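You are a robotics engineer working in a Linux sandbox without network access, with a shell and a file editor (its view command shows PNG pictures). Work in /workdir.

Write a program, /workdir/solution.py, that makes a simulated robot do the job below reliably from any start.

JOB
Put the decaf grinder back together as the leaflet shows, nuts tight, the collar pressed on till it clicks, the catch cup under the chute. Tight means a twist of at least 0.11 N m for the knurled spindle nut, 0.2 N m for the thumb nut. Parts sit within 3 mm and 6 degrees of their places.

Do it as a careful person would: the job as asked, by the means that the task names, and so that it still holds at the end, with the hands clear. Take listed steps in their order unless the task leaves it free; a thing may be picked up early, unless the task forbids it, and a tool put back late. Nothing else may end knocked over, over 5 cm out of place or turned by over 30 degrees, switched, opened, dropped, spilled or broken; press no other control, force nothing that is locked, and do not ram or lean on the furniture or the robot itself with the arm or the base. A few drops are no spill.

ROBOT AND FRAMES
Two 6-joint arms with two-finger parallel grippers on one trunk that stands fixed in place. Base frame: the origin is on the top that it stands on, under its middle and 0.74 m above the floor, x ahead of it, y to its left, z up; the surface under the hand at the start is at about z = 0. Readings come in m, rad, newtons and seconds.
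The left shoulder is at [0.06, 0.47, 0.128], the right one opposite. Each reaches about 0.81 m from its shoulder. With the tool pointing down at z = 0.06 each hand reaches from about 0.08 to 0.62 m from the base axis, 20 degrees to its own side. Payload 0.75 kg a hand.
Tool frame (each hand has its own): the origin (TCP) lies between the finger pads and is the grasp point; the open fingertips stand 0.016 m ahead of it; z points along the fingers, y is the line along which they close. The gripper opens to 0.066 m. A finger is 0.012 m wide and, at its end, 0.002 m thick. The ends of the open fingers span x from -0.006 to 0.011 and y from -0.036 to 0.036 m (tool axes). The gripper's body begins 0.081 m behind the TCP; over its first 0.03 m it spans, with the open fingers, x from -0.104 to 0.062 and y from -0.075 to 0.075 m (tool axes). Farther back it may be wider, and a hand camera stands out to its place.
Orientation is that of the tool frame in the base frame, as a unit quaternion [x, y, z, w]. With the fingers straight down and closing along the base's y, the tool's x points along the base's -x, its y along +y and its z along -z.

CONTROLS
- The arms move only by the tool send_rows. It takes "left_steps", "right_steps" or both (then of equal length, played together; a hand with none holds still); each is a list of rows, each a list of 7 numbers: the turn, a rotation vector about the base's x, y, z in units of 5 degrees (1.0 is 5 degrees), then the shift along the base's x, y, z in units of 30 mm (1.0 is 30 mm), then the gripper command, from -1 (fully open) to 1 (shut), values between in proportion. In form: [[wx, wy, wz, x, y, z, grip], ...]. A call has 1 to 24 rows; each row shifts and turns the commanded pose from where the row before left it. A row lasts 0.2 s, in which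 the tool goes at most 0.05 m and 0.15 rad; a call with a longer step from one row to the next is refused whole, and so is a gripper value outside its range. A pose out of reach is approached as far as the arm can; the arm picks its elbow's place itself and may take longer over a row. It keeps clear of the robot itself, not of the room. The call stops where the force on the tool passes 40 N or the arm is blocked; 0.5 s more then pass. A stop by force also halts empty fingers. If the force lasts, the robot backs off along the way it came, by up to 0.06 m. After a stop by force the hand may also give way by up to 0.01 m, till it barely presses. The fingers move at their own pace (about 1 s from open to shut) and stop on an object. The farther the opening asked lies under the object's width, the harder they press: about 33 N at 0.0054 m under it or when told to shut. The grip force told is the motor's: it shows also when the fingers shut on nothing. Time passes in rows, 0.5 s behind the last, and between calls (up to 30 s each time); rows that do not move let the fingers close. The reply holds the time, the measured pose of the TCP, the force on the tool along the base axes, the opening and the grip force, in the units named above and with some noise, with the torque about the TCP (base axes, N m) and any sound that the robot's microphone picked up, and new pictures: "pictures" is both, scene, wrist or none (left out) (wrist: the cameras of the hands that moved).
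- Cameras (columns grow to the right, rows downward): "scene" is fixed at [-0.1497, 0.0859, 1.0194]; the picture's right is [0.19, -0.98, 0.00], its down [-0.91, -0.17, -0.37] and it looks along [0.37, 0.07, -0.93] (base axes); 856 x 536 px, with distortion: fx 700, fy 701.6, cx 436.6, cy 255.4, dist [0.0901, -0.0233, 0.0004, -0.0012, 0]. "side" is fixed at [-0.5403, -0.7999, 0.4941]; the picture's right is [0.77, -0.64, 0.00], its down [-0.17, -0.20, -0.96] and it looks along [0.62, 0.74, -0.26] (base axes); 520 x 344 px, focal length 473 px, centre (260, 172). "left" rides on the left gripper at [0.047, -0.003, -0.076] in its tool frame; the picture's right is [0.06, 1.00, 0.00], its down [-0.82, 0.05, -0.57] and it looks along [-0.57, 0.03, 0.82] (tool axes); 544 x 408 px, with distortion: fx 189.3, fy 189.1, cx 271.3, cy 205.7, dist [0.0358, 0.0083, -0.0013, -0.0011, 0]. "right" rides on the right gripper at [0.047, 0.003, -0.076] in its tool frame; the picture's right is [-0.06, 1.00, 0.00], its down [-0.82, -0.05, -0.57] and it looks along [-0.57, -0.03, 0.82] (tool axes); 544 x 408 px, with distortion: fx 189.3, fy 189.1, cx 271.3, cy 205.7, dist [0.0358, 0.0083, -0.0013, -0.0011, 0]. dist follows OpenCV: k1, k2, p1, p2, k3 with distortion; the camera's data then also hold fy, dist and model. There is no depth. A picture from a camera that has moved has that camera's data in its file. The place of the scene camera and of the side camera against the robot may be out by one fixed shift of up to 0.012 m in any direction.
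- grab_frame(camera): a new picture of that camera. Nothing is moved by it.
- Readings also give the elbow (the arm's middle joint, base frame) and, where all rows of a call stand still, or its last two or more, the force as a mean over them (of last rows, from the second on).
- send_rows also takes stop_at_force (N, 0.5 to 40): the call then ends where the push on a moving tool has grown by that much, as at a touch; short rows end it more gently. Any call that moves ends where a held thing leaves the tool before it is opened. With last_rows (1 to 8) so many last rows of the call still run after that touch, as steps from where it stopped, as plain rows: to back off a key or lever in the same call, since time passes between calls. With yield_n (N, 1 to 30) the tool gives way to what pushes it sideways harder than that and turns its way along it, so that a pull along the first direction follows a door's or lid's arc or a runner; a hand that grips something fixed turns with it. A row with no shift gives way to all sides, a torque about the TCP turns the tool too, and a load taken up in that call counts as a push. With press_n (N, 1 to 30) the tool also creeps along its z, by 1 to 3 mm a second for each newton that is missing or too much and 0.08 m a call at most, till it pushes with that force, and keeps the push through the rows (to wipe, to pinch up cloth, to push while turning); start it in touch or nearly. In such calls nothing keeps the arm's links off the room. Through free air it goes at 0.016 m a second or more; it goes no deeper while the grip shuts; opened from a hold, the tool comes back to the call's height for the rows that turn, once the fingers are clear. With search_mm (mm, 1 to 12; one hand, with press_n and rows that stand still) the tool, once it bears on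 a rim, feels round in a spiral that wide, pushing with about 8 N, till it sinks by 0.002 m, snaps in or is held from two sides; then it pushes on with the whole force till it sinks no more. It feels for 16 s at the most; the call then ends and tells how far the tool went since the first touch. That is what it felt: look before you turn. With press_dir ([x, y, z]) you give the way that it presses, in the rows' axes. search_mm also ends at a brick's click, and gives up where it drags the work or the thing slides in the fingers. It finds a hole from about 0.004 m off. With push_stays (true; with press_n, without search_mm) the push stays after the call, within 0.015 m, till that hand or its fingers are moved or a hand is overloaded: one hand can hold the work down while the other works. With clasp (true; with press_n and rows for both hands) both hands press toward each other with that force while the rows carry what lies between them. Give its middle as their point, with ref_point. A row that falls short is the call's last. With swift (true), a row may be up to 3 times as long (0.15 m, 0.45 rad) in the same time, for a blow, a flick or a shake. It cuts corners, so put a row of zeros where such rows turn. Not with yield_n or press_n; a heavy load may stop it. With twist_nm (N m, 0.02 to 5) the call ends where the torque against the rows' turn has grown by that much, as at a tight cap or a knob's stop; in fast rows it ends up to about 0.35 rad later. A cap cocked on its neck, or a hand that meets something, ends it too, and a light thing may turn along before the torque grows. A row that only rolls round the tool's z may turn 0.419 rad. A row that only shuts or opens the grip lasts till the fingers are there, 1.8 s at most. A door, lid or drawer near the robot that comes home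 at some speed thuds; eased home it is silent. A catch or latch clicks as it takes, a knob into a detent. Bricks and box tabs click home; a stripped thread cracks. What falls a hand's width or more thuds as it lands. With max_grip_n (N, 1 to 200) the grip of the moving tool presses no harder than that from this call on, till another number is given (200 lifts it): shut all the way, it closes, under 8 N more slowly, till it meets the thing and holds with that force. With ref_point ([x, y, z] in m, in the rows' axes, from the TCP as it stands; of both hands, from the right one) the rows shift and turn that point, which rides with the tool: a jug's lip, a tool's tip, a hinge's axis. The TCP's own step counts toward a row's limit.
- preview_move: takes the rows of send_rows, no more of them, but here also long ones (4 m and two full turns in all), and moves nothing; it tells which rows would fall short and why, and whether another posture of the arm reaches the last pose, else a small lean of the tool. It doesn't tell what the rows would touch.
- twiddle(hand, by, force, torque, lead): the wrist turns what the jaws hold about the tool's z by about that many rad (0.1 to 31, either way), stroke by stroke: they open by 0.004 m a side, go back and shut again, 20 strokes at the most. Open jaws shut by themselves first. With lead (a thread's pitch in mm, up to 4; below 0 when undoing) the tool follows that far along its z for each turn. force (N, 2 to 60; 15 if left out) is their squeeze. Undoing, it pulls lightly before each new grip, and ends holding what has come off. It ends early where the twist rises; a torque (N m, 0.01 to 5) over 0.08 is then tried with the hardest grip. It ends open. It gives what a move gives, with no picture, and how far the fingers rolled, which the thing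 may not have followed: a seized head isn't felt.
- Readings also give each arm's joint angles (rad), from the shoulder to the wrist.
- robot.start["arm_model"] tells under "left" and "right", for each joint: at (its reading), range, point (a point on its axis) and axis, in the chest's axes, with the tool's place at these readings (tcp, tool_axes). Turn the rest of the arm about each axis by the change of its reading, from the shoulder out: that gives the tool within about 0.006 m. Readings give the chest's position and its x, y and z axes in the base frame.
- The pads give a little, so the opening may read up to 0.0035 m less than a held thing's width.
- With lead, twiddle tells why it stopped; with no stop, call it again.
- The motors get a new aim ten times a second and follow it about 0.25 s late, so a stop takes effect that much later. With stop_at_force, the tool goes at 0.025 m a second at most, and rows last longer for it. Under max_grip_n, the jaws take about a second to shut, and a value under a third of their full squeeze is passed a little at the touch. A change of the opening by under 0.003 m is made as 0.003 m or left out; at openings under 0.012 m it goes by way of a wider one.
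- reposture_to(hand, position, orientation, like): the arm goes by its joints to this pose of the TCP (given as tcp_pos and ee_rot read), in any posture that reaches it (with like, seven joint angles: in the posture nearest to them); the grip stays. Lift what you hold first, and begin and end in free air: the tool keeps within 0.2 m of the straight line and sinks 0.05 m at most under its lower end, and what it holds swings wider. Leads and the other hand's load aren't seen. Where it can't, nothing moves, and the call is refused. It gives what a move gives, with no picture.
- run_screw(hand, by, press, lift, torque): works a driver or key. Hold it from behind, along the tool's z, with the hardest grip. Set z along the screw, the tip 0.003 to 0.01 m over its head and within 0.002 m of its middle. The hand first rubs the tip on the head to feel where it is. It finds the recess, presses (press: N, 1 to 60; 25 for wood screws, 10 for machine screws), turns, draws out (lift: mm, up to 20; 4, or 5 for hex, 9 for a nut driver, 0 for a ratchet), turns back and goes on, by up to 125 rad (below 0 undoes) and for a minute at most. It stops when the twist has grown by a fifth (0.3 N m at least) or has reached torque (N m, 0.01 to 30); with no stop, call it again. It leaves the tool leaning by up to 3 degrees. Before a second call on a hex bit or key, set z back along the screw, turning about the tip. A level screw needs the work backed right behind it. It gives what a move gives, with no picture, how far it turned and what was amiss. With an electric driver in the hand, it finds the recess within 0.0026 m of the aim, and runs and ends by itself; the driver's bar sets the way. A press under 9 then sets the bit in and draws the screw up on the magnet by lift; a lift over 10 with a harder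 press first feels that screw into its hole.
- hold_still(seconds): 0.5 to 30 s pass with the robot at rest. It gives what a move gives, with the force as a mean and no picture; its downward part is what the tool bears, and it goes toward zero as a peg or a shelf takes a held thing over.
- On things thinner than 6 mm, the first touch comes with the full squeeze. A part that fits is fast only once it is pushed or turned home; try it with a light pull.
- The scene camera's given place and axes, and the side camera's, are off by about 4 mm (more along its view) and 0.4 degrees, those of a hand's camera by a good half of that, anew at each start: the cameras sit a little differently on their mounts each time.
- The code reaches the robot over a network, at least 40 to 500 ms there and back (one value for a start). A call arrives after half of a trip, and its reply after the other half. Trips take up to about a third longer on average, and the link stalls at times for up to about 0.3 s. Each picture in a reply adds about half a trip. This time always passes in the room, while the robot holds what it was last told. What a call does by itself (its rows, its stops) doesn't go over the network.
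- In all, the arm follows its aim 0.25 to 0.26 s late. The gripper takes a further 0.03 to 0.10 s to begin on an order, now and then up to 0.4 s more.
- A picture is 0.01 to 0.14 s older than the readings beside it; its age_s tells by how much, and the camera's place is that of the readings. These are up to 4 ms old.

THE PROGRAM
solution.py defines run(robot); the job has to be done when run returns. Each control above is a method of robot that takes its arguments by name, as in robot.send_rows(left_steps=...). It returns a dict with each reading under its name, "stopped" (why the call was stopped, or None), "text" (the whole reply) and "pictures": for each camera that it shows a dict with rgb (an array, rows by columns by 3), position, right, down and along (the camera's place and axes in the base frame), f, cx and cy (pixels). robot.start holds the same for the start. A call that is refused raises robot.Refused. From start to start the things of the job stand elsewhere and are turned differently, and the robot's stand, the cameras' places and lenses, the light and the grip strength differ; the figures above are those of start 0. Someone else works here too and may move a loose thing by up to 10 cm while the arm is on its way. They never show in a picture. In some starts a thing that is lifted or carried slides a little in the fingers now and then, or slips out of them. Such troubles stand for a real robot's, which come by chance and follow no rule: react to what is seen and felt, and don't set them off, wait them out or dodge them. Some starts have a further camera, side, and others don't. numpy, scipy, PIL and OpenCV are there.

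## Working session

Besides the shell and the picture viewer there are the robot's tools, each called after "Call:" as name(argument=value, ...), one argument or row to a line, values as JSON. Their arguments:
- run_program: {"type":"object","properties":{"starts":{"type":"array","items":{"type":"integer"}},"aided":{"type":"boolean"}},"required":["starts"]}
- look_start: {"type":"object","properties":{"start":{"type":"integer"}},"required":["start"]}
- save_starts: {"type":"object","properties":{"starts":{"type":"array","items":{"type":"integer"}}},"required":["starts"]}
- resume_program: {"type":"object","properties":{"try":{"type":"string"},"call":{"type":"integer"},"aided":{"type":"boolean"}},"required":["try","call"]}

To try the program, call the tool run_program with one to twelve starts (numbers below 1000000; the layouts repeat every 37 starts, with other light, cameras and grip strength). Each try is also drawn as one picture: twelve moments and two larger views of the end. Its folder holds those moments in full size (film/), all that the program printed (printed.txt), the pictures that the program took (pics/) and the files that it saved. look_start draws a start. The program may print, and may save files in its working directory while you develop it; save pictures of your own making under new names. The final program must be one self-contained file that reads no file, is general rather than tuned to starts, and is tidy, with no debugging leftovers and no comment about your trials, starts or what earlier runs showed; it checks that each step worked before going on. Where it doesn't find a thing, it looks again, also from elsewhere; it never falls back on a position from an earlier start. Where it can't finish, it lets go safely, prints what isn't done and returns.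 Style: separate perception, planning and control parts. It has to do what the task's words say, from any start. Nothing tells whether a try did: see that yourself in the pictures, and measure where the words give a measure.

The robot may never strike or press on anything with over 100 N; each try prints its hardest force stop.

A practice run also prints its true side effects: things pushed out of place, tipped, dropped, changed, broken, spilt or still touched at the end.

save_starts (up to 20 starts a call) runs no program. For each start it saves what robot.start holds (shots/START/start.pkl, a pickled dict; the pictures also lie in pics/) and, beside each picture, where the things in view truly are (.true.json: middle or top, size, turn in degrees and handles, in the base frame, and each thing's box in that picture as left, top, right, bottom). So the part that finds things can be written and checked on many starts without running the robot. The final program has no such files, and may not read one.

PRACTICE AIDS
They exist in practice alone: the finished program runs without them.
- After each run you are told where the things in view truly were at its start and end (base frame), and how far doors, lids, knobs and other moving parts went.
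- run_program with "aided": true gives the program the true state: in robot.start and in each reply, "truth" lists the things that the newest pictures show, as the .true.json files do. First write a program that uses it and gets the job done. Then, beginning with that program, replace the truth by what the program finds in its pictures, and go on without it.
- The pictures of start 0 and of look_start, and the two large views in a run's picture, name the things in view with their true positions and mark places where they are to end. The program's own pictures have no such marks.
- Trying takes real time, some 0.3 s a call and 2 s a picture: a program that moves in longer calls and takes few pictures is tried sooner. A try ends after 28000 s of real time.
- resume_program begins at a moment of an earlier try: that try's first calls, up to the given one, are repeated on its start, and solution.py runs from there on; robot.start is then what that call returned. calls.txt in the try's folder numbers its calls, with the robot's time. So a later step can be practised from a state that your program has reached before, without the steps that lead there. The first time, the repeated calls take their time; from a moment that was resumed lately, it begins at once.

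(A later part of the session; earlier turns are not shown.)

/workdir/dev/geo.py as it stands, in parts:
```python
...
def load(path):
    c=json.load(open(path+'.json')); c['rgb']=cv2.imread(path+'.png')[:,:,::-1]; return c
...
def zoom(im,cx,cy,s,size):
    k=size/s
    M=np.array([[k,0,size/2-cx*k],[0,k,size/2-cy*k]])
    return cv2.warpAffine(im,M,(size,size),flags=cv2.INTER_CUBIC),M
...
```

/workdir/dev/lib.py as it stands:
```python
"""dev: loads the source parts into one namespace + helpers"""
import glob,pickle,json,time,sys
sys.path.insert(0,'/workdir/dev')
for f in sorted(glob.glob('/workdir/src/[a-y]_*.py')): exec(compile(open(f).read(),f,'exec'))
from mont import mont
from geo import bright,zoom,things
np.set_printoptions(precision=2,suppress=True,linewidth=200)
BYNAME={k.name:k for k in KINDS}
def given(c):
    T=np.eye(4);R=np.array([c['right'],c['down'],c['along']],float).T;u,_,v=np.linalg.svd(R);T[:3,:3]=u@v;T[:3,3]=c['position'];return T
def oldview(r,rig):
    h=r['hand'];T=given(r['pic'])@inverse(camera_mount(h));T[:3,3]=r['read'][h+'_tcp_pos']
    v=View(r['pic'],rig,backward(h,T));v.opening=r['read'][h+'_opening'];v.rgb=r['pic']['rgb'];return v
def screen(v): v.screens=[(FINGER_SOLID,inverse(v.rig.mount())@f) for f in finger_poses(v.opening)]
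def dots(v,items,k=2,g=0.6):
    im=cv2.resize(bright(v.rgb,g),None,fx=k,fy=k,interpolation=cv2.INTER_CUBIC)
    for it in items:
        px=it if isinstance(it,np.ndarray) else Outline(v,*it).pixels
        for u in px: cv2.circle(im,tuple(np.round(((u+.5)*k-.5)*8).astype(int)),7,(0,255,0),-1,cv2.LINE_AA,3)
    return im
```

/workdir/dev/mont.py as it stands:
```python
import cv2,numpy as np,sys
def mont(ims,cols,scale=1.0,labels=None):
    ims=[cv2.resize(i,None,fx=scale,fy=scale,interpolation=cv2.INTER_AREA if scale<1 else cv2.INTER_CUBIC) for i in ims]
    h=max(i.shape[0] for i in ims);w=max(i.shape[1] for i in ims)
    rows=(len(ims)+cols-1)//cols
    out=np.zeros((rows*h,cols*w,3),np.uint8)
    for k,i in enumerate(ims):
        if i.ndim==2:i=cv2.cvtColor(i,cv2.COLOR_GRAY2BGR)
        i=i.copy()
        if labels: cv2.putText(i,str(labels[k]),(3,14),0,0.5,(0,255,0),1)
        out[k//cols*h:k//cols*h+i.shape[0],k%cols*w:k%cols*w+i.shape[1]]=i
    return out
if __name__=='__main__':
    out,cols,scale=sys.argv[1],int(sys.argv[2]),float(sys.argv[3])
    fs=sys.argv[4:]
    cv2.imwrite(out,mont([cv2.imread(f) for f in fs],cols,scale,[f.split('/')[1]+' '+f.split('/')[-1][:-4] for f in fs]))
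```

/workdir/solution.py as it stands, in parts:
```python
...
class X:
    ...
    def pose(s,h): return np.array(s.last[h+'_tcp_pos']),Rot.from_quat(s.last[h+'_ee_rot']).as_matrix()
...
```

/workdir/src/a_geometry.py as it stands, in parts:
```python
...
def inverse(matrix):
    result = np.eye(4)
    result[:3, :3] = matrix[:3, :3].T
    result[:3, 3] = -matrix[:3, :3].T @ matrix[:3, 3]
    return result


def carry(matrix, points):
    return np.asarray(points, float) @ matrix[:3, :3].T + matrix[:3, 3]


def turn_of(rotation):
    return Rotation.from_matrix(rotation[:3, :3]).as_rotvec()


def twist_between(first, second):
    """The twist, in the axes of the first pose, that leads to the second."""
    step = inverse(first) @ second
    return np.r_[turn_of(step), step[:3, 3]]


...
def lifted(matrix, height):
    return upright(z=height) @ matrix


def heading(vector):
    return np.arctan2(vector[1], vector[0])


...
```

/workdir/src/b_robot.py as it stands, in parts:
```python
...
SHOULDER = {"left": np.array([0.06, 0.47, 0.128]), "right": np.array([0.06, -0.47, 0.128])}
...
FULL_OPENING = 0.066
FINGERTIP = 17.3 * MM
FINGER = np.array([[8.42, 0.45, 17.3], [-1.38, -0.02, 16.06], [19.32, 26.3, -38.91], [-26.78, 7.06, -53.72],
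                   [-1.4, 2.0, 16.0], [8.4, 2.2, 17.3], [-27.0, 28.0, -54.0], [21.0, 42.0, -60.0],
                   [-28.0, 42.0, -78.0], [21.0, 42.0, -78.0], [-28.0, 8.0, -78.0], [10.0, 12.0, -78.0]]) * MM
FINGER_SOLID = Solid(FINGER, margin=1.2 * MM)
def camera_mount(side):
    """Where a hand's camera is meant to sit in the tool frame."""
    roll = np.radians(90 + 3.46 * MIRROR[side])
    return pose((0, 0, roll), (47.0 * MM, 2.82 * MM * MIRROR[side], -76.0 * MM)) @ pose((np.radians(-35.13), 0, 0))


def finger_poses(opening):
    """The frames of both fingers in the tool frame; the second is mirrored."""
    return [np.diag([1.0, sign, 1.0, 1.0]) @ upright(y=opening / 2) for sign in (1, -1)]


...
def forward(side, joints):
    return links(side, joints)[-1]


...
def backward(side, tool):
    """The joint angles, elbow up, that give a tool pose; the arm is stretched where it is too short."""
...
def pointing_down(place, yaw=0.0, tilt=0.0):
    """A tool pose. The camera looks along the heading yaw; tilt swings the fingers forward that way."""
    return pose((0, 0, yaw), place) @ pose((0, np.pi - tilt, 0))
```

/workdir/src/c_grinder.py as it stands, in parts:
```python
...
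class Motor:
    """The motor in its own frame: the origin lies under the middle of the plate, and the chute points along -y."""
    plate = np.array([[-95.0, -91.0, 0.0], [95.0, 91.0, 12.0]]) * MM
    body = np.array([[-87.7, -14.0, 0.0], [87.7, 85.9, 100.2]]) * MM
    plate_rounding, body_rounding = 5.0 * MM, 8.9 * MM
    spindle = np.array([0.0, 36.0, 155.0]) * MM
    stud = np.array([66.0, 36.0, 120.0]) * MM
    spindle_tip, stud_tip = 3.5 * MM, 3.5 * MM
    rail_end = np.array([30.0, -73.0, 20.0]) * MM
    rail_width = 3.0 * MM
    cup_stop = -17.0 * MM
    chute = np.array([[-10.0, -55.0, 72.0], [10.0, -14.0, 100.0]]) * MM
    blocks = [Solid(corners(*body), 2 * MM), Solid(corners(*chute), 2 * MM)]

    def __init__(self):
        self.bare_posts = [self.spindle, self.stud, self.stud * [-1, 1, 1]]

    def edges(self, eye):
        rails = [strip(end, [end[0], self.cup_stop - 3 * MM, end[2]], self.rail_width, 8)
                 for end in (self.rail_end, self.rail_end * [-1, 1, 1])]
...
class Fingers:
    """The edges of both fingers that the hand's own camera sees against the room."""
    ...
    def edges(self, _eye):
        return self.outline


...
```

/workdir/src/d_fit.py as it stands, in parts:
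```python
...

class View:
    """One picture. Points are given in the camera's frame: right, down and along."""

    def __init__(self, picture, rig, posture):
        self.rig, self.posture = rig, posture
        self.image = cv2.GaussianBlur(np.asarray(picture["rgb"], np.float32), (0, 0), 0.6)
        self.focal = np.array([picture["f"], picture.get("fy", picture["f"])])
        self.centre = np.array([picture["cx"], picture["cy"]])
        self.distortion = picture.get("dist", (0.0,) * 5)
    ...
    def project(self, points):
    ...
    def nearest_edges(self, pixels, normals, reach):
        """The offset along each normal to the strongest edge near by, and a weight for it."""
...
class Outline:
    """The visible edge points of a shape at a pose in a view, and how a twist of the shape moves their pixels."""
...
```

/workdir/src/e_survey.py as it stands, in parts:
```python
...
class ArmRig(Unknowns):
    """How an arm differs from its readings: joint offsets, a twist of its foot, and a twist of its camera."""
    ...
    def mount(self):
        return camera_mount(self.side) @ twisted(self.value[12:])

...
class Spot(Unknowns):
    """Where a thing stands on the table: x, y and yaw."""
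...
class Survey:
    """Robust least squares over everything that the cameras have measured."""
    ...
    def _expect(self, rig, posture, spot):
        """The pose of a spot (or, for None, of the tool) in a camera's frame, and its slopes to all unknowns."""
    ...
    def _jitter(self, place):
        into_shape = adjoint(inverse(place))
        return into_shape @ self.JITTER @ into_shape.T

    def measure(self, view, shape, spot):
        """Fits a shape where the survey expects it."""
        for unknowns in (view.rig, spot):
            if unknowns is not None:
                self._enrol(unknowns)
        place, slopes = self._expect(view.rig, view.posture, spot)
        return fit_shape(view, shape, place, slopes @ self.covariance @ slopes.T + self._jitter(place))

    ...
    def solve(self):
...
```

View /workdir/dev/v/a.png

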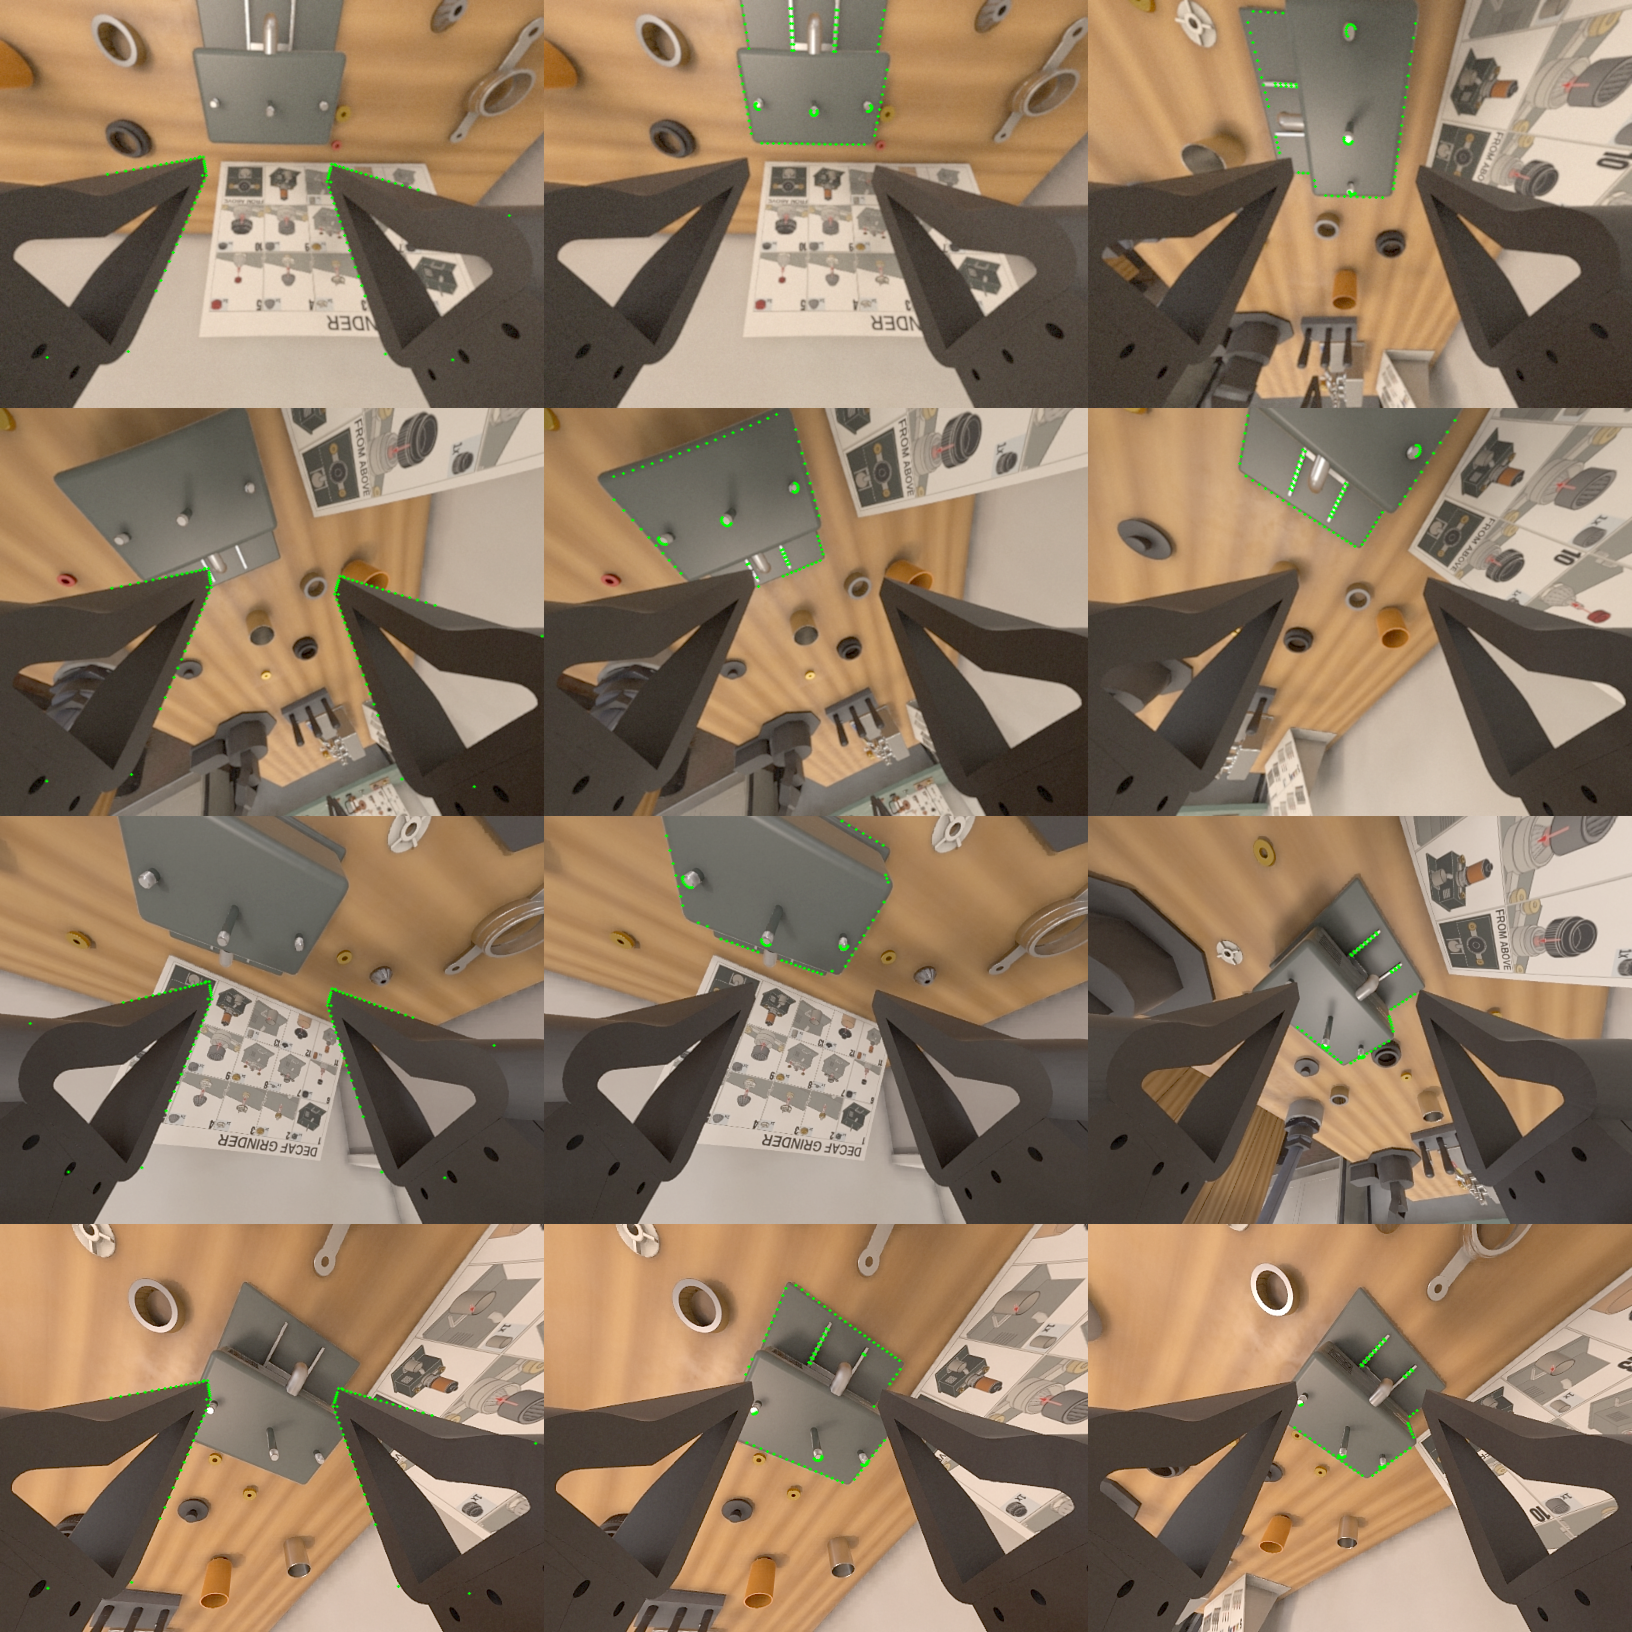

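```bash
cd /workdir/dev; cat > sba.py <<'E'
"""dev: joint refinement of shape parameters"""
from lib import *
from scipy.spatial import cKDTree
def shape_ba(items,params,iters=4,verbose=True,reach=1.5):
    """items: list of (survey, view, make_shape(), spot); params: list of (name,get,set,sigma)"""
    K=len(params);p0=np.array([g() for _,g,_,_ in params]);sig=np.array([s for *_,s in params])
    for it in range(iters):
        HH=np.diag(1/sig**2);gg=(p0-[g() for _,g,_,_ in params])/sig**2;Q=[]
        groups={}
        for x in items: groups.setdefault(id(x[0]),[]).append(x)
        for grp in groups.values():
            S=grp[0][0];fits=[S.measure(v,mk(),sp) for _,v,mk,sp in grp]
            S.sightings=[];solve=S.solve;S.solve=lambda:None
            for (_,v,mk,sp),f in zip(grp,fits):
                if f.quality>.45:S.add(v,sp,f)
            del S.solve;S.solve();S.solve();n=len(S.covariance)
            pr=np.concatenate([1/u.spread**2 for u in S.columns]);H=np.zeros((n+K,n+K));H[:n,:n]=np.diag(pr);g=np.r_[pr*np.concatenate([u.guess-u.value for u in S.columns]),np.zeros(K)]
            for (_,v,mk,sp),f in zip(grp,fits):
                Q.append(f.quality)
                if f.quality<=.45: continue
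                o=Outline(v,mk(),f.place);off,tr=v.nearest_edges(o.pixels,o.normals,reach);w=tr/(1+(off/.4)**2)/.3**2
                B=np.zeros((len(off),K));eye=inverse(f.place)[:3,3]
                for k,(nm,ge,se,_) in enumerate(params):
                    x=ge();se(x+2e-6);P=mk().edges(eye)[0];se(x);d,j=cKDTree(P).query(o.points)
                    B[:,k]=np.where(d<2e-5,((P[j]-o.points)*o.outward_motion[:,3:]).sum(1)/2e-6,0)
                place,sl=S._expect(v.rig,v.posture,sp);d=twist_between(f.place,place);Jt=S._jitter(place)
                r=off-o.outward_motion@d;N=np.c_[o.outward_motion,np.ones(len(off))];A=np.c_[o.outward_motion@sl,B]
                Pn=np.zeros((7,7));Pn[:6,:6]=np.linalg.inv(Jt);Pn[6,6]=.15**-2
                NW=N.T*w;C=np.linalg.inv(NW@N+Pn);j=C@NW@r;rw=1/(1+j@Pn@j/25)
                H+=rw*((A.T*w)@A-(NW@A).T@C@(NW@A));g+=rw*((A.T*w)@r-(NW@A).T@j);Q[-1]=f.quality;S.chi=getattr(S,'chi',[])+[j@Pn@j]
            X=np.linalg.solve(H[:n,:n],H[:n,n:]);HH+=H[n:,n:]-H[n:,:n]@X;gg+=g[n:]-X.T@g[:n]
        st=np.linalg.solve(HH,gg)
        for (nm,ge,se,_),d in zip(params,st): se(ge()+d)
        if verbose: print(it,'q',np.mean(Q).round(3),'chi',[round(np.median(g[0][0].chi),1) for g in groups.values()],' '.join(f'{nm}={ge()*1000:.2f}' for nm,ge,_,_ in params))
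        for grp in groups.values(): grp[0][0].chi=[]
    print('sd',np.sqrt(np.diag(np.linalg.inv(HH)))*1000)
def attr(o,a,idx=None,sig=.003,also=None):
    def ge(): return getattr(o,a) if idx is None else getattr(o,a)[idx]
    def se(x):
        if idx is None: setattr(o,a,x)
        else: getattr(o,a)[idx]=x
        if also: also(x)
    return (a+('' if idx is None else str(idx).replace(' ','')),ge,se,sig)
E
cat > t14.py <<'E'
from sba import *
V,TH,p=pickle.load(open('V2.pkl','rb'))
items=[];SS={}
for s in (0,9,12,32):
    S=Survey();m=[t for t in TH[s] if 'motor' in t['name']][0]
    spot=Spot(m['centre'][0],m['centre'][1],np.radians(m['yaw']),.0004,.005);SS[s]=(S,{})
    spots={id(t):Spot(*t['centre'][:2],np.radians(t['yaw']),.0005,.01) for t in TH[s]}
    for h in SIDES:
        rig=SS[s][1][h]=ArmRig(h)
        D=[r for r in V if r['start']==s and r['hand']==h];D.sort(key=lambda r:r['tag']!='motor')
        for i,r in enumerate(D):
            if i<4:
                v=oldview(r,rig);f=S.measure(v,Fingers(v.opening),None);S.add(v,None,f);items.append((S,v,(lambda o=v.opening:Fingers(o)),None))
            v=oldview(r,rig);screen(v)
            if r['tag']=='motor':
                f=S.measure(v,Motor(),spot)
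                if f.quality>.45 and i<14:S.add(v,spot,f)
                items.append((S,v,Motor,spot))
            for t in TH[s]:
                if t['name']==r['tag'] and t['name'] not in('sweeper','burr housing','catch cup','knobbed lid','grind collar') and np.linalg.norm((r['t']-t['centre'])[:2])<.1: items.append((S,v,(lambda k=BYNAME[t['name']]:k),spots[id(t)]))
M=Motor
def sym(a,i): return lambda x:getattr(M,a).__setitem__((0,i),-x)
P=[attr(M,'plate',(1,0),also=sym('plate',0),sig=.0003),attr(M,'plate',(1,1),also=sym('plate',1),sig=.0003),attr(M,'plate',(1,2)),attr(M,'plate_rounding'),attr(M,'body',(1,0),also=sym('body',0)),attr(M,'body',(0,1)),attr(M,'body',(1,1)),attr(M,'body',(1,2)),attr(M,'body_rounding'),
 attr(M,'spindle',1),attr(M,'spindle',2),attr(M,'spindle_tip'),attr(M,'stud',0),attr(M,'stud',1),attr(M,'stud',2),attr(M,'stud_tip'),attr(M,'rail_end',0),attr(M,'rail_end',2),attr(M,'rail_width')]
P+=[(f'F{i}{j}',lambda i=i,j=j:FINGER[i,j],lambda x,i=i,j=j:FINGER.__setitem__((i,j),x),.002) for i in range(4) for j in range(3) if not(i>1 and j==2)]
shape_ba(items,P,9)
for s,(S,R) in SS.items():
    for h in R: print(s,h,(R[h].value*1000).round(1))
ims=[]
for S,v,mk,sp in [x for x in items if x[2] is Motor][15::12][:12]:
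    f=S.measure(v,mk(),sp);u=v.project(carry(f.place,[[0,.02,.09]]))[0];im=dots(v,[(mk(),f.place)],2);ims.append(zoom(im,u[0]*2,max(u[1]*2,220),450,450)[0])
cv2.imwrite('v/a.png',mont(ims,4))
E
time python3 t14.py
```

```text
0 q 0.75 chi [np.float64(5.4), np.float64(3.2), np.float64(2.7), np.float64(3.9)] plate(1,0)=95.30 plate(1,1)=90.69 plate(1,2)=12.38 plate_rounding=6.41 body(1,0)=87.52 body(0,1)=-15.25 body(1,1)=84.60 body(1,2)=99.53 body_rounding=7.65 spindle1=33.89 spindle2=154.26 spindle_tip=3.45 stud0=66.07 stud1=33.97 stud2=119.54 stud_tip=3.30 rail_end0=29.73 rail_end2=18.86 rail_width=3.49 F00=7.81 F01=0.79 F02=18.14 F10=-1.91 F11=0.19 F12=16.47 F20=19.56 F21=24.36 F30=-25.82 F31=6.44
1 q 0.741 chi [np.float64(3.9), np.float64(1.9), np.float64(2.4), np.float64(2.7)] plate(1,0)=95.41 plate(1,1)=90.73 plate(1,2)=12.63 plate_rounding=7.16 body(1,0)=87.40 body(0,1)=-16.53 body(1,1)=83.70 body(1,2)=99.16 body_rounding=6.93 spindle1=32.25 spindle2=153.72 spindle_tip=3.41 stud0=66.10 stud1=32.36 stud2=119.16 stud_tip=3.26 rail_end0=29.65 rail_end2=18.61 rail_width=3.57 F00=7.59 F01=0.86 F02=18.51 F10=-2.11 F11=0.23 F12=16.75 F20=19.56 F21=23.86 F30=-25.92 F31=6.37
2 q 0.75 chi [np.float64(3.8), np.float64(1.6), np.float64(2.0), np.float64(3.2)] plate(1,0)=95.42 plate(1,1)=90.79 plate(1,2)=12.32 plate_rounding=7.08 body(1,0)=87.31 body(0,1)=-17.41 body(1,1)=83.24 body(1,2)=98.78 body_rounding=6.60 spindle1=31.01 spindle2=153.17 spindle_tip=3.36 stud0=66.11 stud1=31.19 stud2=118.73 stud_tip=3.22 rail_end0=29.60 rail_end2=18.39 rail_width=3.62 F00=7.69 F01=0.77 F02=17.96 F10=-2.00 F11=0.15 F12=16.25 F20=19.64 F21=23.15 F30=-25.18 F31=6.00
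3 q 0.763 chi [np.float64(3.5), np.float64(2.6), np.float64(1.6), np.float64(3.6)] plate(1,0)=95.33 plate(1,1)=90.64 plate(1,2)=12.01 plate_rounding=6.57 body(1,0)=87.30 body(0,1)=-17.91 body(1,1)=83.26 body(1,2)=98.68 body_rounding=6.71 spindle1=30.46 spindle2=152.76 spindle_tip=3.33 stud0=66.12 stud1=30.63 stud2=118.44 stud_tip=3.20 rail_end0=29.57 rail_end2=18.27 rail_width=3.65 F00=7.83 F01=0.69 F02=17.74 F10=-1.85 F11=0.09 F12=16.06 F20=19.75 F21=22.95 F30=-24.72 F31=5.79
4 q 0.782 chi [np.float64(2.5), np.float64(4.6), np.float64(1.6), np.float64(3.9)] plate(1,0)=95.20 plate(1,1)=90.49 plate(1,2)=12.07 plate_rounding=6.31 body(1,0)=87.35 body(0,1)=-18.38 body(1,1)=83.58 body(1,2)=98.66 body_rounding=7.06 spindle1=30.24 spindle2=152.47 spindle_tip=3.38 stud0=66.17 stud1=30.40 stud2=118.28 stud_tip=3.16 rail_end0=29.55 rail_end2=18.19 rail_width=3.67 F00=7.78 F01=0.80 F02=18.06 F10=-1.98 F11=0.23 F12=16.46 F20=19.82 F21=22.99 F30=-24.76 F31=5.85
5 q 0.816 chi [np.float64(1.8), np.float64(3.8), np.float64(2.0), np.float64(4.0)] plate(1,0)=94.93 plate(1,1)=90.28 plate(1,2)=12.21 plate_rounding=5.78 body(1,0)=87.54 body(0,1)=-18.87 body(1,1)=84.20 body(1,2)=98.90 body_rounding=8.09 spindle1=30.21 spindle2=152.42 spindle_tip=3.43 stud0=66.17 stud1=30.35 stud2=118.21 stud_tip=3.14 rail_end0=29.51 rail_end2=18.19 rail_width=3.69 F00=7.70 F01=0.85 F02=18.28 F10=-2.06 F11=0.27 F12=16.65 F20=19.70 F21=23.52 F30=-25.38 F31=6.16
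6 q 0.856 chi [np.float64(1.6), np.float64(2.5), np.float64(2.2), np.float64(3.0)] plate(1,0)=94.74 plate(1,1)=90.11 plate(1,2)=12.36 plate_rounding=5.60 body(1,0)=87.58 body(0,1)=-19.11 body(1,1)=84.63 body(1,2)=99.08 body_rounding=8.70 spindle1=30.23 spindle2=152.53 spindle_tip=3.42 stud0=66.11 stud1=30.34 stud2=118.23 stud_tip=3.14 rail_end0=29.48 rail_end2=18.24 rail_width=3.72 F00=7.84 F01=0.73 F02=17.92 F10=-1.87 F11=0.14 F12=16.25 F20=19.74 F21=23.47 F30=-24.90 F31=5.94
7 q 0.872 chi [np.float64(1.8), np.float64(2.1), np.float64(2.0), np.float64(2.3)] plate(1,0)=94.68 plate(1,1)=90.12 plate(1,2)=12.35 plate_rounding=5.65 body(1,0)=87.57 body(0,1)=-19.12 body(1,1)=84.93 body(1,2)=99.18 body_rounding=9.04 spindle1=30.36 spindle2=152.62 spindle_tip=3.39 stud0=66.07 stud1=30.45 stud2=118.22 stud_tip=3.13 rail_end0=29.46 rail_end2=18.19 rail_width=3.72 F00=7.93 F01=0.68 F02=17.80 F10=-1.81 F11=0.12 F12=16.21 F20=19.66 F21=24.01 F30=-24.84 F31=5.94
8 q 0.884 chi [np.float64(1.9), np.float64(1.9), np.float64(1.6), np.float64(1.7)] plate(1,0)=94.72 plate(1,1)=90.34 plate(1,2)=12.60 plate_rounding=6.17 body(1,0)=87.49 body(0,1)=-18.86 body(1,1)=85.25 body(1,2)=99.32 body_rounding=8.98 spindle1=30.65 spindle2=152.86 spindle_tip=3.34 stud0=66.01 stud1=30.71 stud2=118.40 stud_tip=3.11 rail_end0=29.43 rail_end2=18.32 rail_width=3.68 F00=7.95 F01=0.68 F02=17.81 F10=-1.79 F11=0.11 F12=16.22 F20=19.60 F21=24.42 F30=-24.95 F31=6.03
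sd [0.06 0.07 0.39 0.34 0.05 0.06 0.07 0.19 0.17 0.08 0.16 0.02 0.03 0.06 0.16 0.01 0.02 0.2  0.03 0.4  0.34 0.95 0.49 0.33 0.93 0.29 1.04 0.8  0.41]
0 left [ 10.9  -6.9   2.6 -36.4 -25.8 -29.4   7.5   3.2  -0.   -4.4  -2.2  -0.8  -1.4   1.6   3.    2.    1.9  -1. ]
0 right [  5.5  -0.4   1.9 -21.7  -6.3  31.4  -6.1  -8.2   0.   -1.1   1.7  -2.3   2.8  -0.3   3.   -0.8   0.1  -0.2]
9 left [ 16.6   1.2  -3.8 -60.2 -19.9  62.7   8.9  -3.   -0.1  -6.4  -4.4  -1.2   2.1   1.9  -0.6  -1.3  -0.4   1.6]
9 right [-12.7   3.7  -1.8  42.   19.4  -7.   -8.2   3.7  -0.1   4.   -0.4  10.3   2.1   2.1   0.7   1.4   0.5   2.4]
12 left [ 12.4   8.2   0.4 -31.1 -17.6 -18.8  -5.2  -1.9  -0.1  -2.2  -0.7  -1.5   0.3   2.   -0.9   0.5  -1.7  -5.2]
12 right [ -9.6   6.3   0.8  13.6  28.3 -62.1   6.    0.1  -0.    4.1   0.7  -2.9   0.1   0.8  -1.7   2.8   1.4  -0.4]
32 left [ 13.9  -8.2   3.3 -30.   -6.    3.5  -4.6   5.2  -0.1   0.9  -0.2  -4.   -0.7   2.3  -0.9  -0.8   1.4   1.4]
32 right [  1.8   4.9  11.3   0.8 -38.1  -3.1   2.6  12.6   0.   -2.2  -0.6  10.1  -1.9  -3.3   3.3  -0.7   1.   -0.8]
real	2m29.346s
user	2m25.963s
sys	0m2.539s
```

```bash
cd /workdir/dev; python3 - <<'E'
import re
f='/workdir/src/c_grinder.py';s=open(f).read()
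a=s.index('    plate = np');b=s.index('    cup_stop')
s=s[:a]+'''    plate = np.array([[-94.8, -90.5, 0.0], [94.8, 90.5, 12.6]]) * MM
    body = np.array([[-87.5, -18.5, 0.0], [87.5, 85.6, 99.5]]) * MM
    plate_rounding, body_rounding = 6.0 * MM, 9.0 * MM
    spindle = np.array([0.0, 31.0, 153.2]) * MM
    stud = np.array([66.0, 31.0, 118.6]) * MM
    spindle_tip, stud_tip = 3.3 * MM, 3.1 * MM
    rail_end = np.array([29.4, -75.0, 18.4]) * MM
    rail_width = 3.6 * MM
'''+s[b:]
s=s.replace('cup_stop = -17.0','cup_stop = -24.0').replace('[[-10.0, -55.0, 72.0], [10.0, -14.0, 100.0]]','[[-10.0, -60.0, 72.0], [10.0, -18.0, 100.0]]')
open(f,'w').write(s)
E
sed -i 's/shape_ba(items,P,9)/shape_ba(items,P,8)/' t14.py; sed -i "s/round(np.median(g\[0\]\[0\].chi),1)/float(round(np.median(g[0][0].chi),1))/; s/        if verbose: print(it/        if verbose and (it%3==0 or it==iters-1): print(it/" sba.py; time python3 t14.py
```

```text
0 q 0.908 chi [1.7, 1.4, 1.0, 1.2] plate(1,0)=94.75 plate(1,1)=90.52 plate(1,2)=12.32 plate_rounding=5.97 body(1,0)=87.41 body(0,1)=-18.52 body(1,1)=85.54 body(1,2)=99.29 body_rounding=8.82 spindle1=30.98 spindle2=153.14 spindle_tip=3.26 stud0=65.95 stud1=31.00 stud2=118.51 stud_tip=3.10 rail_end0=29.40 rail_end2=18.33 rail_width=3.64 F00=7.86 F01=0.80 F02=18.24 F10=-1.85 F11=0.19 F12=16.50 F20=19.75 F21=24.32 F30=-25.34 F31=6.28
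3 q 0.909 chi [1.6, 1.3, 0.8, 0.9] plate(1,0)=94.72 plate(1,1)=90.51 plate(1,2)=12.35 plate_rounding=5.95 body(1,0)=87.37 body(0,1)=-18.50 body(1,1)=85.52 body(1,2)=99.18 body_rounding=8.60 spindle1=31.00 spindle2=153.24 spindle_tip=3.23 stud0=65.92 stud1=31.03 stud2=118.59 stud_tip=3.09 rail_end0=29.40 rail_end2=18.45 rail_width=3.66 F00=7.88 F01=0.78 F02=18.17 F10=-1.78 F11=0.14 F12=16.38 F20=19.85 F21=24.02 F30=-25.16 F31=6.19
6 q 0.908 chi [1.6, 1.3, 0.8, 0.7] plate(1,0)=94.75 plate(1,1)=90.54 plate(1,2)=12.33 plate_rounding=5.94 body(1,0)=87.39 body(0,1)=-18.50 body(1,1)=85.52 body(1,2)=99.18 body_rounding=8.53 spindle1=30.96 spindle2=153.36 spindle_tip=3.22 stud0=65.93 stud1=31.00 stud2=118.67 stud_tip=3.09 rail_end0=29.41 rail_end2=18.44 rail_width=3.66 F00=7.91 F01=0.77 F02=18.14 F10=-1.76 F11=0.14 F12=16.35 F20=19.85 F21=24.02 F30=-25.14 F31=6.19
7 q 0.91 chi [1.6, 1.3, 0.9, 0.7] plate(1,0)=94.75 plate(1,1)=90.54 plate(1,2)=12.33 plate_rounding=5.92 body(1,0)=87.40 body(0,1)=-18.51 body(1,1)=85.51 body(1,2)=99.19 body_rounding=8.50 spindle1=30.93 spindle2=153.43 spindle_tip=3.22 stud0=65.93 stud1=30.98 stud2=118.71 stud_tip=3.09 rail_end0=29.41 rail_end2=18.46 rail_width=3.66 F00=7.93 F01=0.75 F02=18.09 F10=-1.75 F11=0.13 F12=16.34 F20=19.82 F21=24.10 F30=-25.17 F31=6.20
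sd [0.06 0.06 0.39 0.33 0.05 0.06 0.07 0.18 0.15 0.07 0.16 0.02 0.03 0.06 0.16 0.01 0.02 0.19 0.03 0.4  0.34 0.95 0.49 0.33 0.92 0.29 1.04 0.8  0.41]
0 left [  9.9  -5.3   2.2 -36.3 -25.6 -29.8   6.7   0.6  -0.   -4.6  -2.3  -1.1  -2.5   3.    3.3   1.8   1.6  -0.9]
0 right [  6.1   3.8   0.4 -21.9  -6.   31.4  -3.8  -6.6   0.   -0.9   1.3  -1.    1.9  -0.7   3.   -0.8  -0.1  -0.2]
9 left [ 17.4   0.9  -5.6 -60.5 -18.1  62.5   5.3  -1.   -0.1  -6.   -3.6  -2.    2.1   2.3  -0.6  -1.4  -0.5   1.7]
9 right [-13.3   2.6  -3.   43.1  18.6  -8.3  -2.7   2.9  -0.1   3.6  -2.    4.9  -0.1   1.9   0.7   1.5   0.2   2.4]
12 left [ 11.6   6.2  -0.2 -31.2 -16.2 -18.5  -2.9  -4.1  -0.1  -2.6  -1.2  -2.1  -0.1   1.5  -1.    0.6  -1.8  -5.1]
12 right [ -8.    2.9   2.3  13.6  27.2 -61.7   1.5  -1.2  -0.    4.5   0.3  -1.7  -0.7   0.7  -1.7   2.8   1.2  -0.5]
32 left [ 11.7  -6.8   1.7 -30.3  -4.8   4.2  -3.1   6.3  -0.1   0.2  -1.   -2.7  -2.3   3.   -0.8  -0.8   1.1   1.4]
32 right [  1.5   4.3   6.3   1.6 -37.5  -0.1   1.4   3.5   0.   -4.   -1.3   4.5  -3.2  -3.6   3.3  -0.7   0.8  -0.8]
real	2m5.122s
user	2m6.403s
sys	0m2.525s
```

View /workdir/dev/v/a.png

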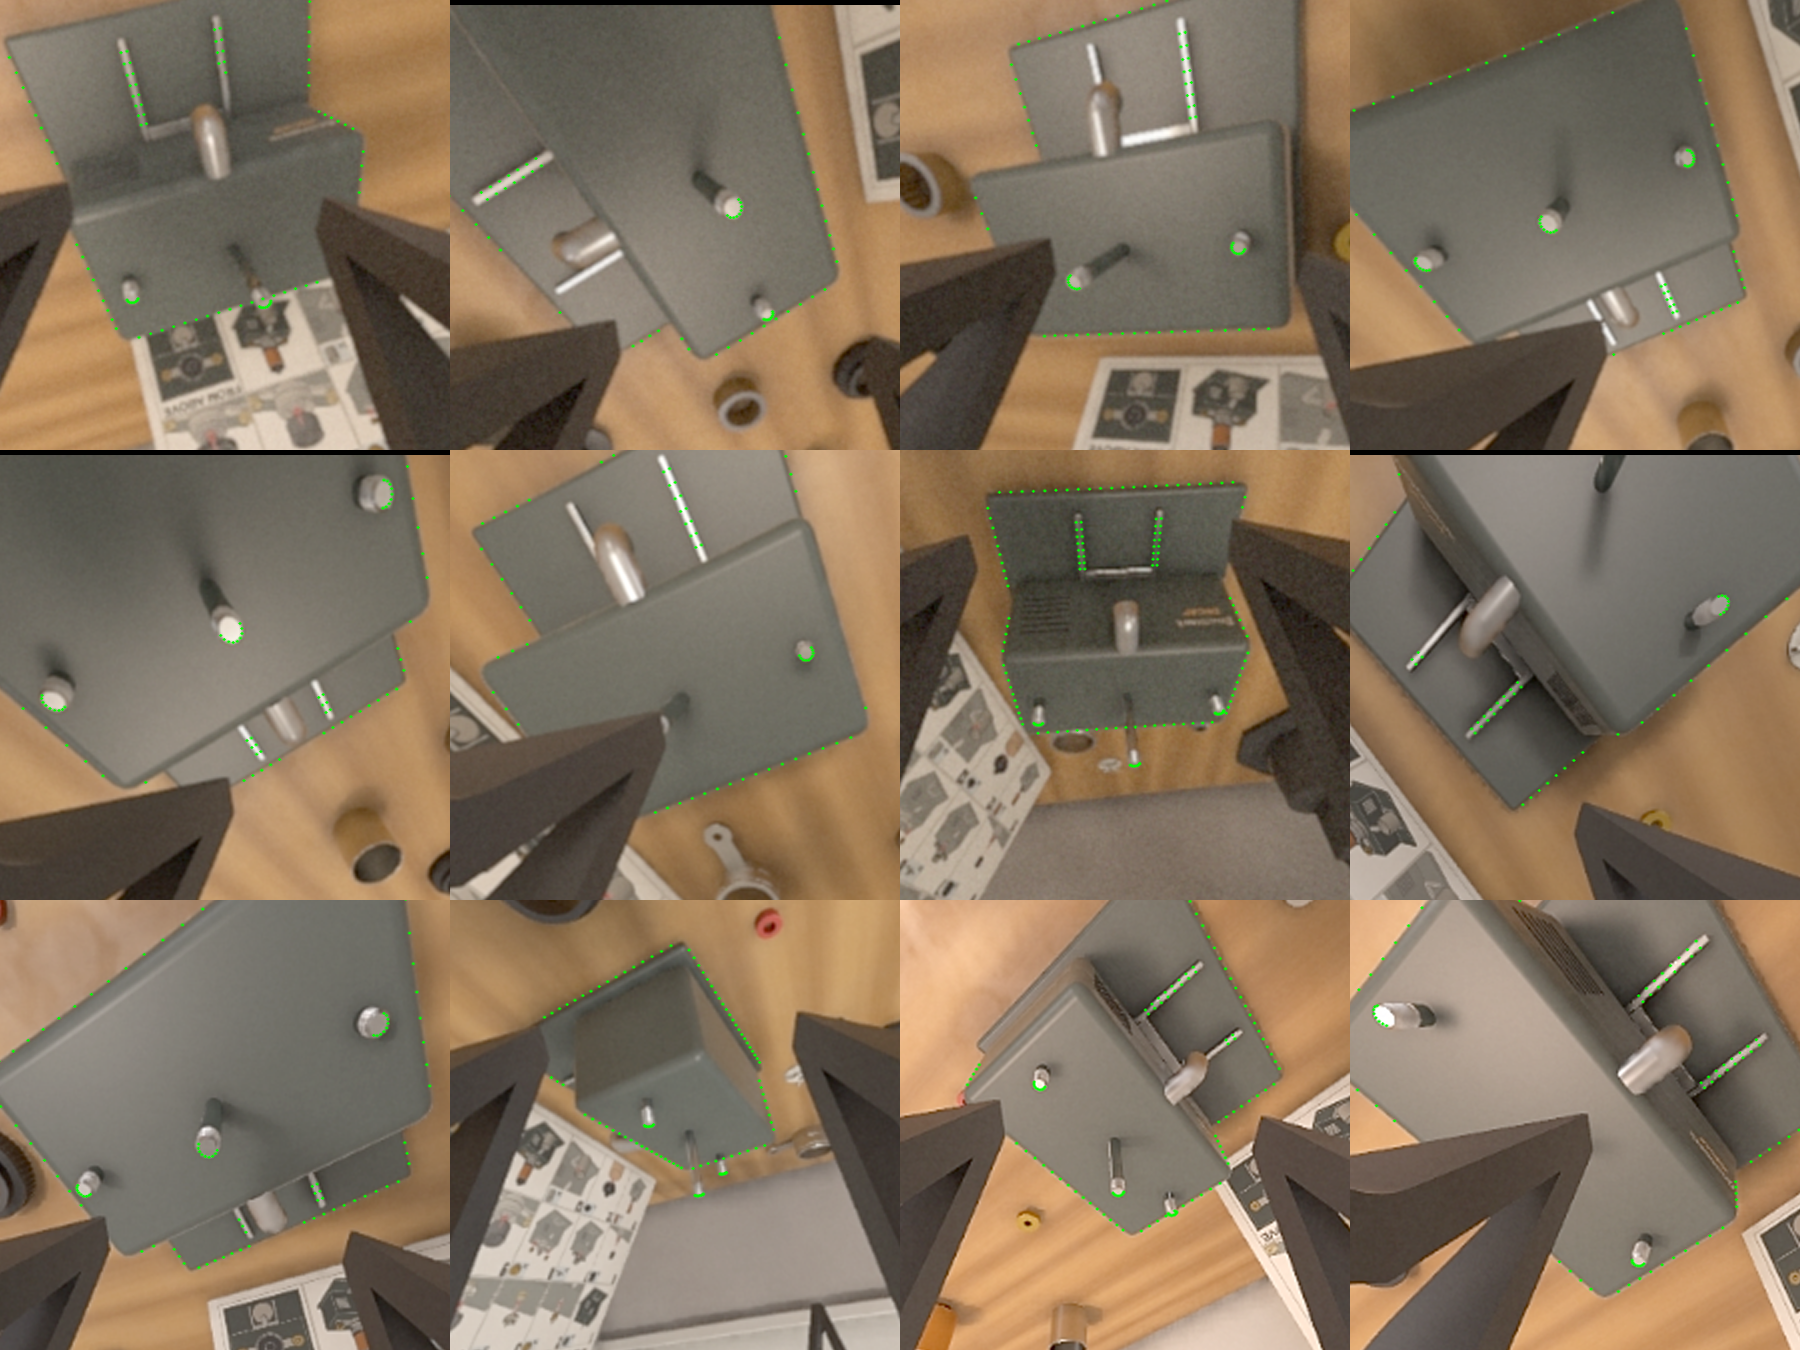

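```bash
cd /workdir/src; python3 - <<'E'
f='c_grinder.py';s=open(f).read()
a=s.index('    plate = np');b=s.index('    cup_stop')
s=s[:a]+'''    plate = np.array([[-94.75, -90.55, 0.0], [94.75, 90.55, 12.3]]) * MM
    body = np.array([[-87.4, -18.5, 0.0], [87.4, 85.5, 99.2]]) * MM
    plate_rounding, body_rounding = 5.9 * MM, 8.5 * MM
    spindle = np.array([0.0, 31.0, 153.5]) * MM
    stud = np.array([66.0, 31.0, 118.7]) * MM
    spindle_tip, stud_tip = 3.2 * MM, 3.1 * MM
    rail_end = np.array([29.4, -73.0, 18.5]) * MM
    rail_width = 3.65 * MM
'''+s[b:]
open(f,'w').write(s)
f='b_robot.py';s=open(f).read()
s=s.replace('FINGERTIP = 17.3','FINGERTIP = 16.3').replace('[[8.42, 0.45, 17.3], [-1.38, -0.02, 16.06], [19.32, 26.3, -38.91], [-26.78, 7.06, -53.72],','[[8.68, 0.15, 16.35], [-1.75, 0.13, 16.34], [19.82, 24.1, -38.91], [-25.17, 6.2, -53.72],').replace('[8.4, 2.2, 17.3]','[8.7, 2.0, 16.3]').replace('[-1.4, 2.0, 16.0]','[-1.7, 2.0, 16.3]')
open(f,'w').write(s)
E
cat > m_arm.py <<'E'


# ======================================================================================================================
# Control: one arm
# ======================================================================================================================

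class Arm:
    """Moves one arm to true poses. Its joints stick, so each command leads its joint in the way that it is to turn."""
    ROW_SHIFT, ROW_TURN = 0.04, 0.125
    LEVERS = np.array([0.1, 0.1, 0.02, 1.0, 1.0, 1.0])

    def __init__(self, robot, side):
        self.robot, self.side, self.rig = robot, side, ArmRig(side)
        self._read(robot.start)
        self.aim = self.joints.copy()
        self.grip = -1.0
        self.sag = np.array([0.0, -0.008, -0.01, 0.0, 0.0, 0.0])
        self.play = np.array([0.004, 0.02, 0.011, 0.01, 0.006, 0.004])
        self.way = np.zeros(6)
        self.camera_offset = self.reading[:3, 3] - self._tool_in(robot.start["pictures"][side])[:3, 3]

    def _read(self, reply):
        self.reply = reply
        self.reading = pose(Rotation.from_quat(reply[self.side + "_ee_rot"]).as_rotvec(), reply[self.side + "_tcp_pos"])
        self.joints = backward(self.side, self.reading)
        self.opening = reply[self.side + "_opening"]
        self.force = np.array(reply[self.side + "_wrist_force"])

    def _tool_in(self, picture):
        return given_pose(picture) @ inverse(camera_mount(self.side))

    @property
    def tool(self):
        return self.rig.tool(self.joints)

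    def view(self):
        picture = self.robot.grab_frame(camera=self.side)["pictures"][self.side]
        self.joints = backward(self.side, pose(shift=self.camera_offset) @ self._tool_in(picture))
        view = View(picture, self.rig, self.joints)
        view.screens = [(FINGER_SOLID, inverse(self.rig.mount()) @ frame) for frame in finger_poses(self.opening)]
        return view

    def _rows(self, aims):
        rows, last = [], forward(self.side, self.aim)
        for aim in aims:
            now = forward(self.side, aim)
            turn, shift = turn_of(now[:3, :3] @ last[:3, :3].T), now[:3, 3] - last[:3, 3]
            count = 1 + int(max(np.linalg.norm(turn) / 0.148, np.linalg.norm(shift) / 0.049))
            rows += [[*map(float, np.r_[turn / np.radians(5), shift / 0.03] / count), float(self.grip)]] * count
            last = now
        return rows

    def send(self, aims, **options):
        """Sends joint aims, one to a row. Returns why the robot stopped short, if it did."""
        rows = self._rows(aims)
        for first in range(0, len(rows), 24):
            self._read(self.robot.send_rows(**{self.side + "_steps": rows[first:first + 24]}, pictures="none", **options))
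            if self.reply["stopped"]:
                self.aim = self.joints.copy()
                return self.reply["stopped"]
        self.aim = np.array(aims[-1])
        return None

    def follow(self, course, learn=True, **options):
        """Goes through joint readings, one to a row, and learns from where it ends how far each joint lags."""
        start, first_way, rest, run = self.joints, self.way.copy(), self.joints.copy(), np.zeros(6)
        aims, aim = [], self.aim
        for joints in course:
            turning = np.abs(joints - rest) > 2e-4
            way = np.where(turning, np.sign(joints - rest), self.way)
            if not aims and (way != self.way).any():
                aims.append(np.where(way != self.way, rest + self.sag + way * self.play, aim))
            run = np.where(way == self.way, run, 0) + np.abs(joints - rest) * turning
            self.way, rest = way, np.where(turning, joints, rest)
            aim = np.where(turning, joints + self.sag + way * self.play, aim)
            aims.append(aim)
        stopped = self.send(aims, **options)
        if learn and not stopped:
            self._learn(rest - self.joints, run, self.way != first_way, np.abs(self.joints - start))
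        return stopped

    def _learn(self, lag, run, turned_back, moved):
        lag = np.where(run > 0, lag, 0)
        stuck = (run > 6e-4) & (moved < 3e-4)
        lag = lag + stuck * self.way * 0.25 * self.play
        wider = np.where((turned_back & (run < 0.03) | stuck), np.maximum(self.way * lag / 2, -self.play / 2), 0)
        self.play += wider
        self.sag += lag - self.way * wider

    def glide(self, tools, pace=1.0, **options):
        """Goes through close-set true tool poses at a share of full speed, easing in and out."""
        tools = [self.tool, *tools]
        steps = np.array([twist_between(*pair) for pair in zip(tools, tools[1:])])
        lengths = np.maximum(np.linalg.norm(steps[:, :3], axis=1) / self.ROW_TURN, np.linalg.norm(steps[:, 3:], axis=1) / self.ROW_SHIFT)
        marks = np.r_[0, np.cumsum(lengths / pace + 1e-9)]
        stations = [marks[-1]]
        while (stride := min(1, 0.12 + 0.8 * (marks[-1] - stations[-1]), 0.4 + 0.4 * stations[-1])) < stations[-1]:
            stations.append(stations[-1] - stride)
        joints = np.array([self.joints, *[self.rig.joints(tool) for tool in tools[1:]]])
        return self.follow(np.array([np.interp(stations[::-1], marks, column) for column in joints.T]).T, **options)

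    def miss(self, tool):
        return np.linalg.norm(twist_between(self.tool, tool) * self.LEVERS)

    def settle(self, tool, tolerance, tries=6):
        """Trims the joints till the tool is this close to a true pose."""
        for _ in range(tries):
            if self.miss(tool) < tolerance:
                break
            self.follow([self.rig.joints(tool)])
        return self.miss(tool) < tolerance

    def set_opening(self, opening, **options):
        self.grip = float(np.clip(1 - 2 * opening / FULL_OPENING, -1, 1))
        self.send([self.aim], **options)
E
python3 - <<'E'
f='/workdir/src/d_fit.py';s=open(f).read()
s=s.replace('''class View:''','''def given_pose(picture):
    axes = np.array([picture["right"], picture["down"], picture["along"]], float).T
    return pose(turn_of(axes), picture["position"])


class View:''')
open(f,'w').write(s)
E
cat > /workdir/dev/x0.py <<'E'

# ---- dev scaffolding
import pickle,time
np.set_printoptions(precision=2,suppress=True,linewidth=200)
def straight(a,b,n=None):
    """poses from a to b; yaw goes the way joint 6 can"""
    n=n or 12; w=turn_of(b[:3,:3]@a[:3,:3].T)
    return [pose(shift=a[:3,3]+(b[:3,3]-a[:3,3])*s)@pose(w*s)@pose(turn_of(a)) for s in np.linspace(0,1,n+1)[1:]]
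def over(arm,b,z=0.21):
    a=arm.tool;A=lifted(a,max(0,z-a[2,3]));B=lifted(b,max(0,z-b[2,3]))
    qa,qb=arm.rig.joints(A),arm.rig.joints(B)
    mid=[arm.rig.tool(qa+(qb-qa)*s) for s in np.linspace(0,1,25)[1:]]
    return arm.glide(straight(a,A)+mid+straight(B,b))
def bearing_from(side,p): return heading(np.array(p[:2])-SHOULDER[side][:2])
class Log:
    def __init__(s,robot):
        s.r=robot;s.start=robot.start;s.Refused=robot.Refused;s.truth={};s.n=0;s.note(robot.start);s.verbose=False
    def note(s,r):
        for t in r.get('truth') or []: s.truth.setdefault(t['name'],[]); 
        for n in {t['name'] for t in r.get('truth') or []}: s.truth[n]=[t for t in r['truth'] if t['name']==n]
    def __getattr__(s,k):
        def f(**kw):
            r=getattr(s.r,k)(**kw);s.n+=1;s.note(r);return r
        return f
E
cat > /workdir/dev/x1.py <<'E'
def run(robot):
    robot=Log(robot);arm=Arm(robot,'left');rng=np.random.default_rng(1);rec=[]
    f0=arm.follow
    def follow(course,**k):
        b=dict(q0=arm.joints.copy(),aim0=arm.aim.copy(),way0=arm.way.copy());r=f0(course,**k)
        rec.append(dict(b,course=np.array(course),q=arm.joints.copy(),aim=arm.aim.copy(),way=arm.way.copy(),sag=arm.sag.copy(),play=arm.play.copy(),F=arm.force,tag=tag));return r
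    arm.follow=follow
    for i in range(9):
        a=rng.uniform(-1.1,0);r=rng.uniform(.25,.45);p=SHOULDER['left']*[1,1,0]+[r*np.cos(a),r*np.sin(a),rng.uniform(.22,.25)];p[0]=min(p[0],.4)
        T=pointing_down(p,a+rng.uniform(-1,1));tag='go'
        over(arm,T,.22);e=[arm.miss(T)];tag='settle'
        for k in range(6):
            if e[-1]<.00025:break
            arm.settle(T,.00025,1);e.append(arm.miss(T))
        d=[];tag='down'
        for k in range(1,6):
            arm.follow([arm.rig.joints(lifted(T,-.003*k))]);d.append((arm.tool[:3,3]-lifted(T,-.003*k)[:3,3])*1000)
        print(i,np.array(e)*1000,'play',(arm.play*1000).round(1),'sag',(arm.sag*1000).round(1),'down',np.linalg.norm(np.array(d)[:,:2],axis=1),np.array(d)[:,2])
    pickle.dump(rec,open('rec.pkl','wb'))
E
cat > /workdir/dev/mk.sh <<'E'
#!/bin/bash
# mk.sh [dev files...] : builds solution.py
cd /workdir; cat src/[a-y]_*.py > solution.py; for f in "$@"; do cat $f >> solution.py; done; python3 -m py_compile solution.py && rm -rf __pycache__
E
chmod +x /workdir/dev/mk.sh; cd /workdir; dev/mk.sh dev/x0.py dev/x1.py
```

```text
(no output)
```

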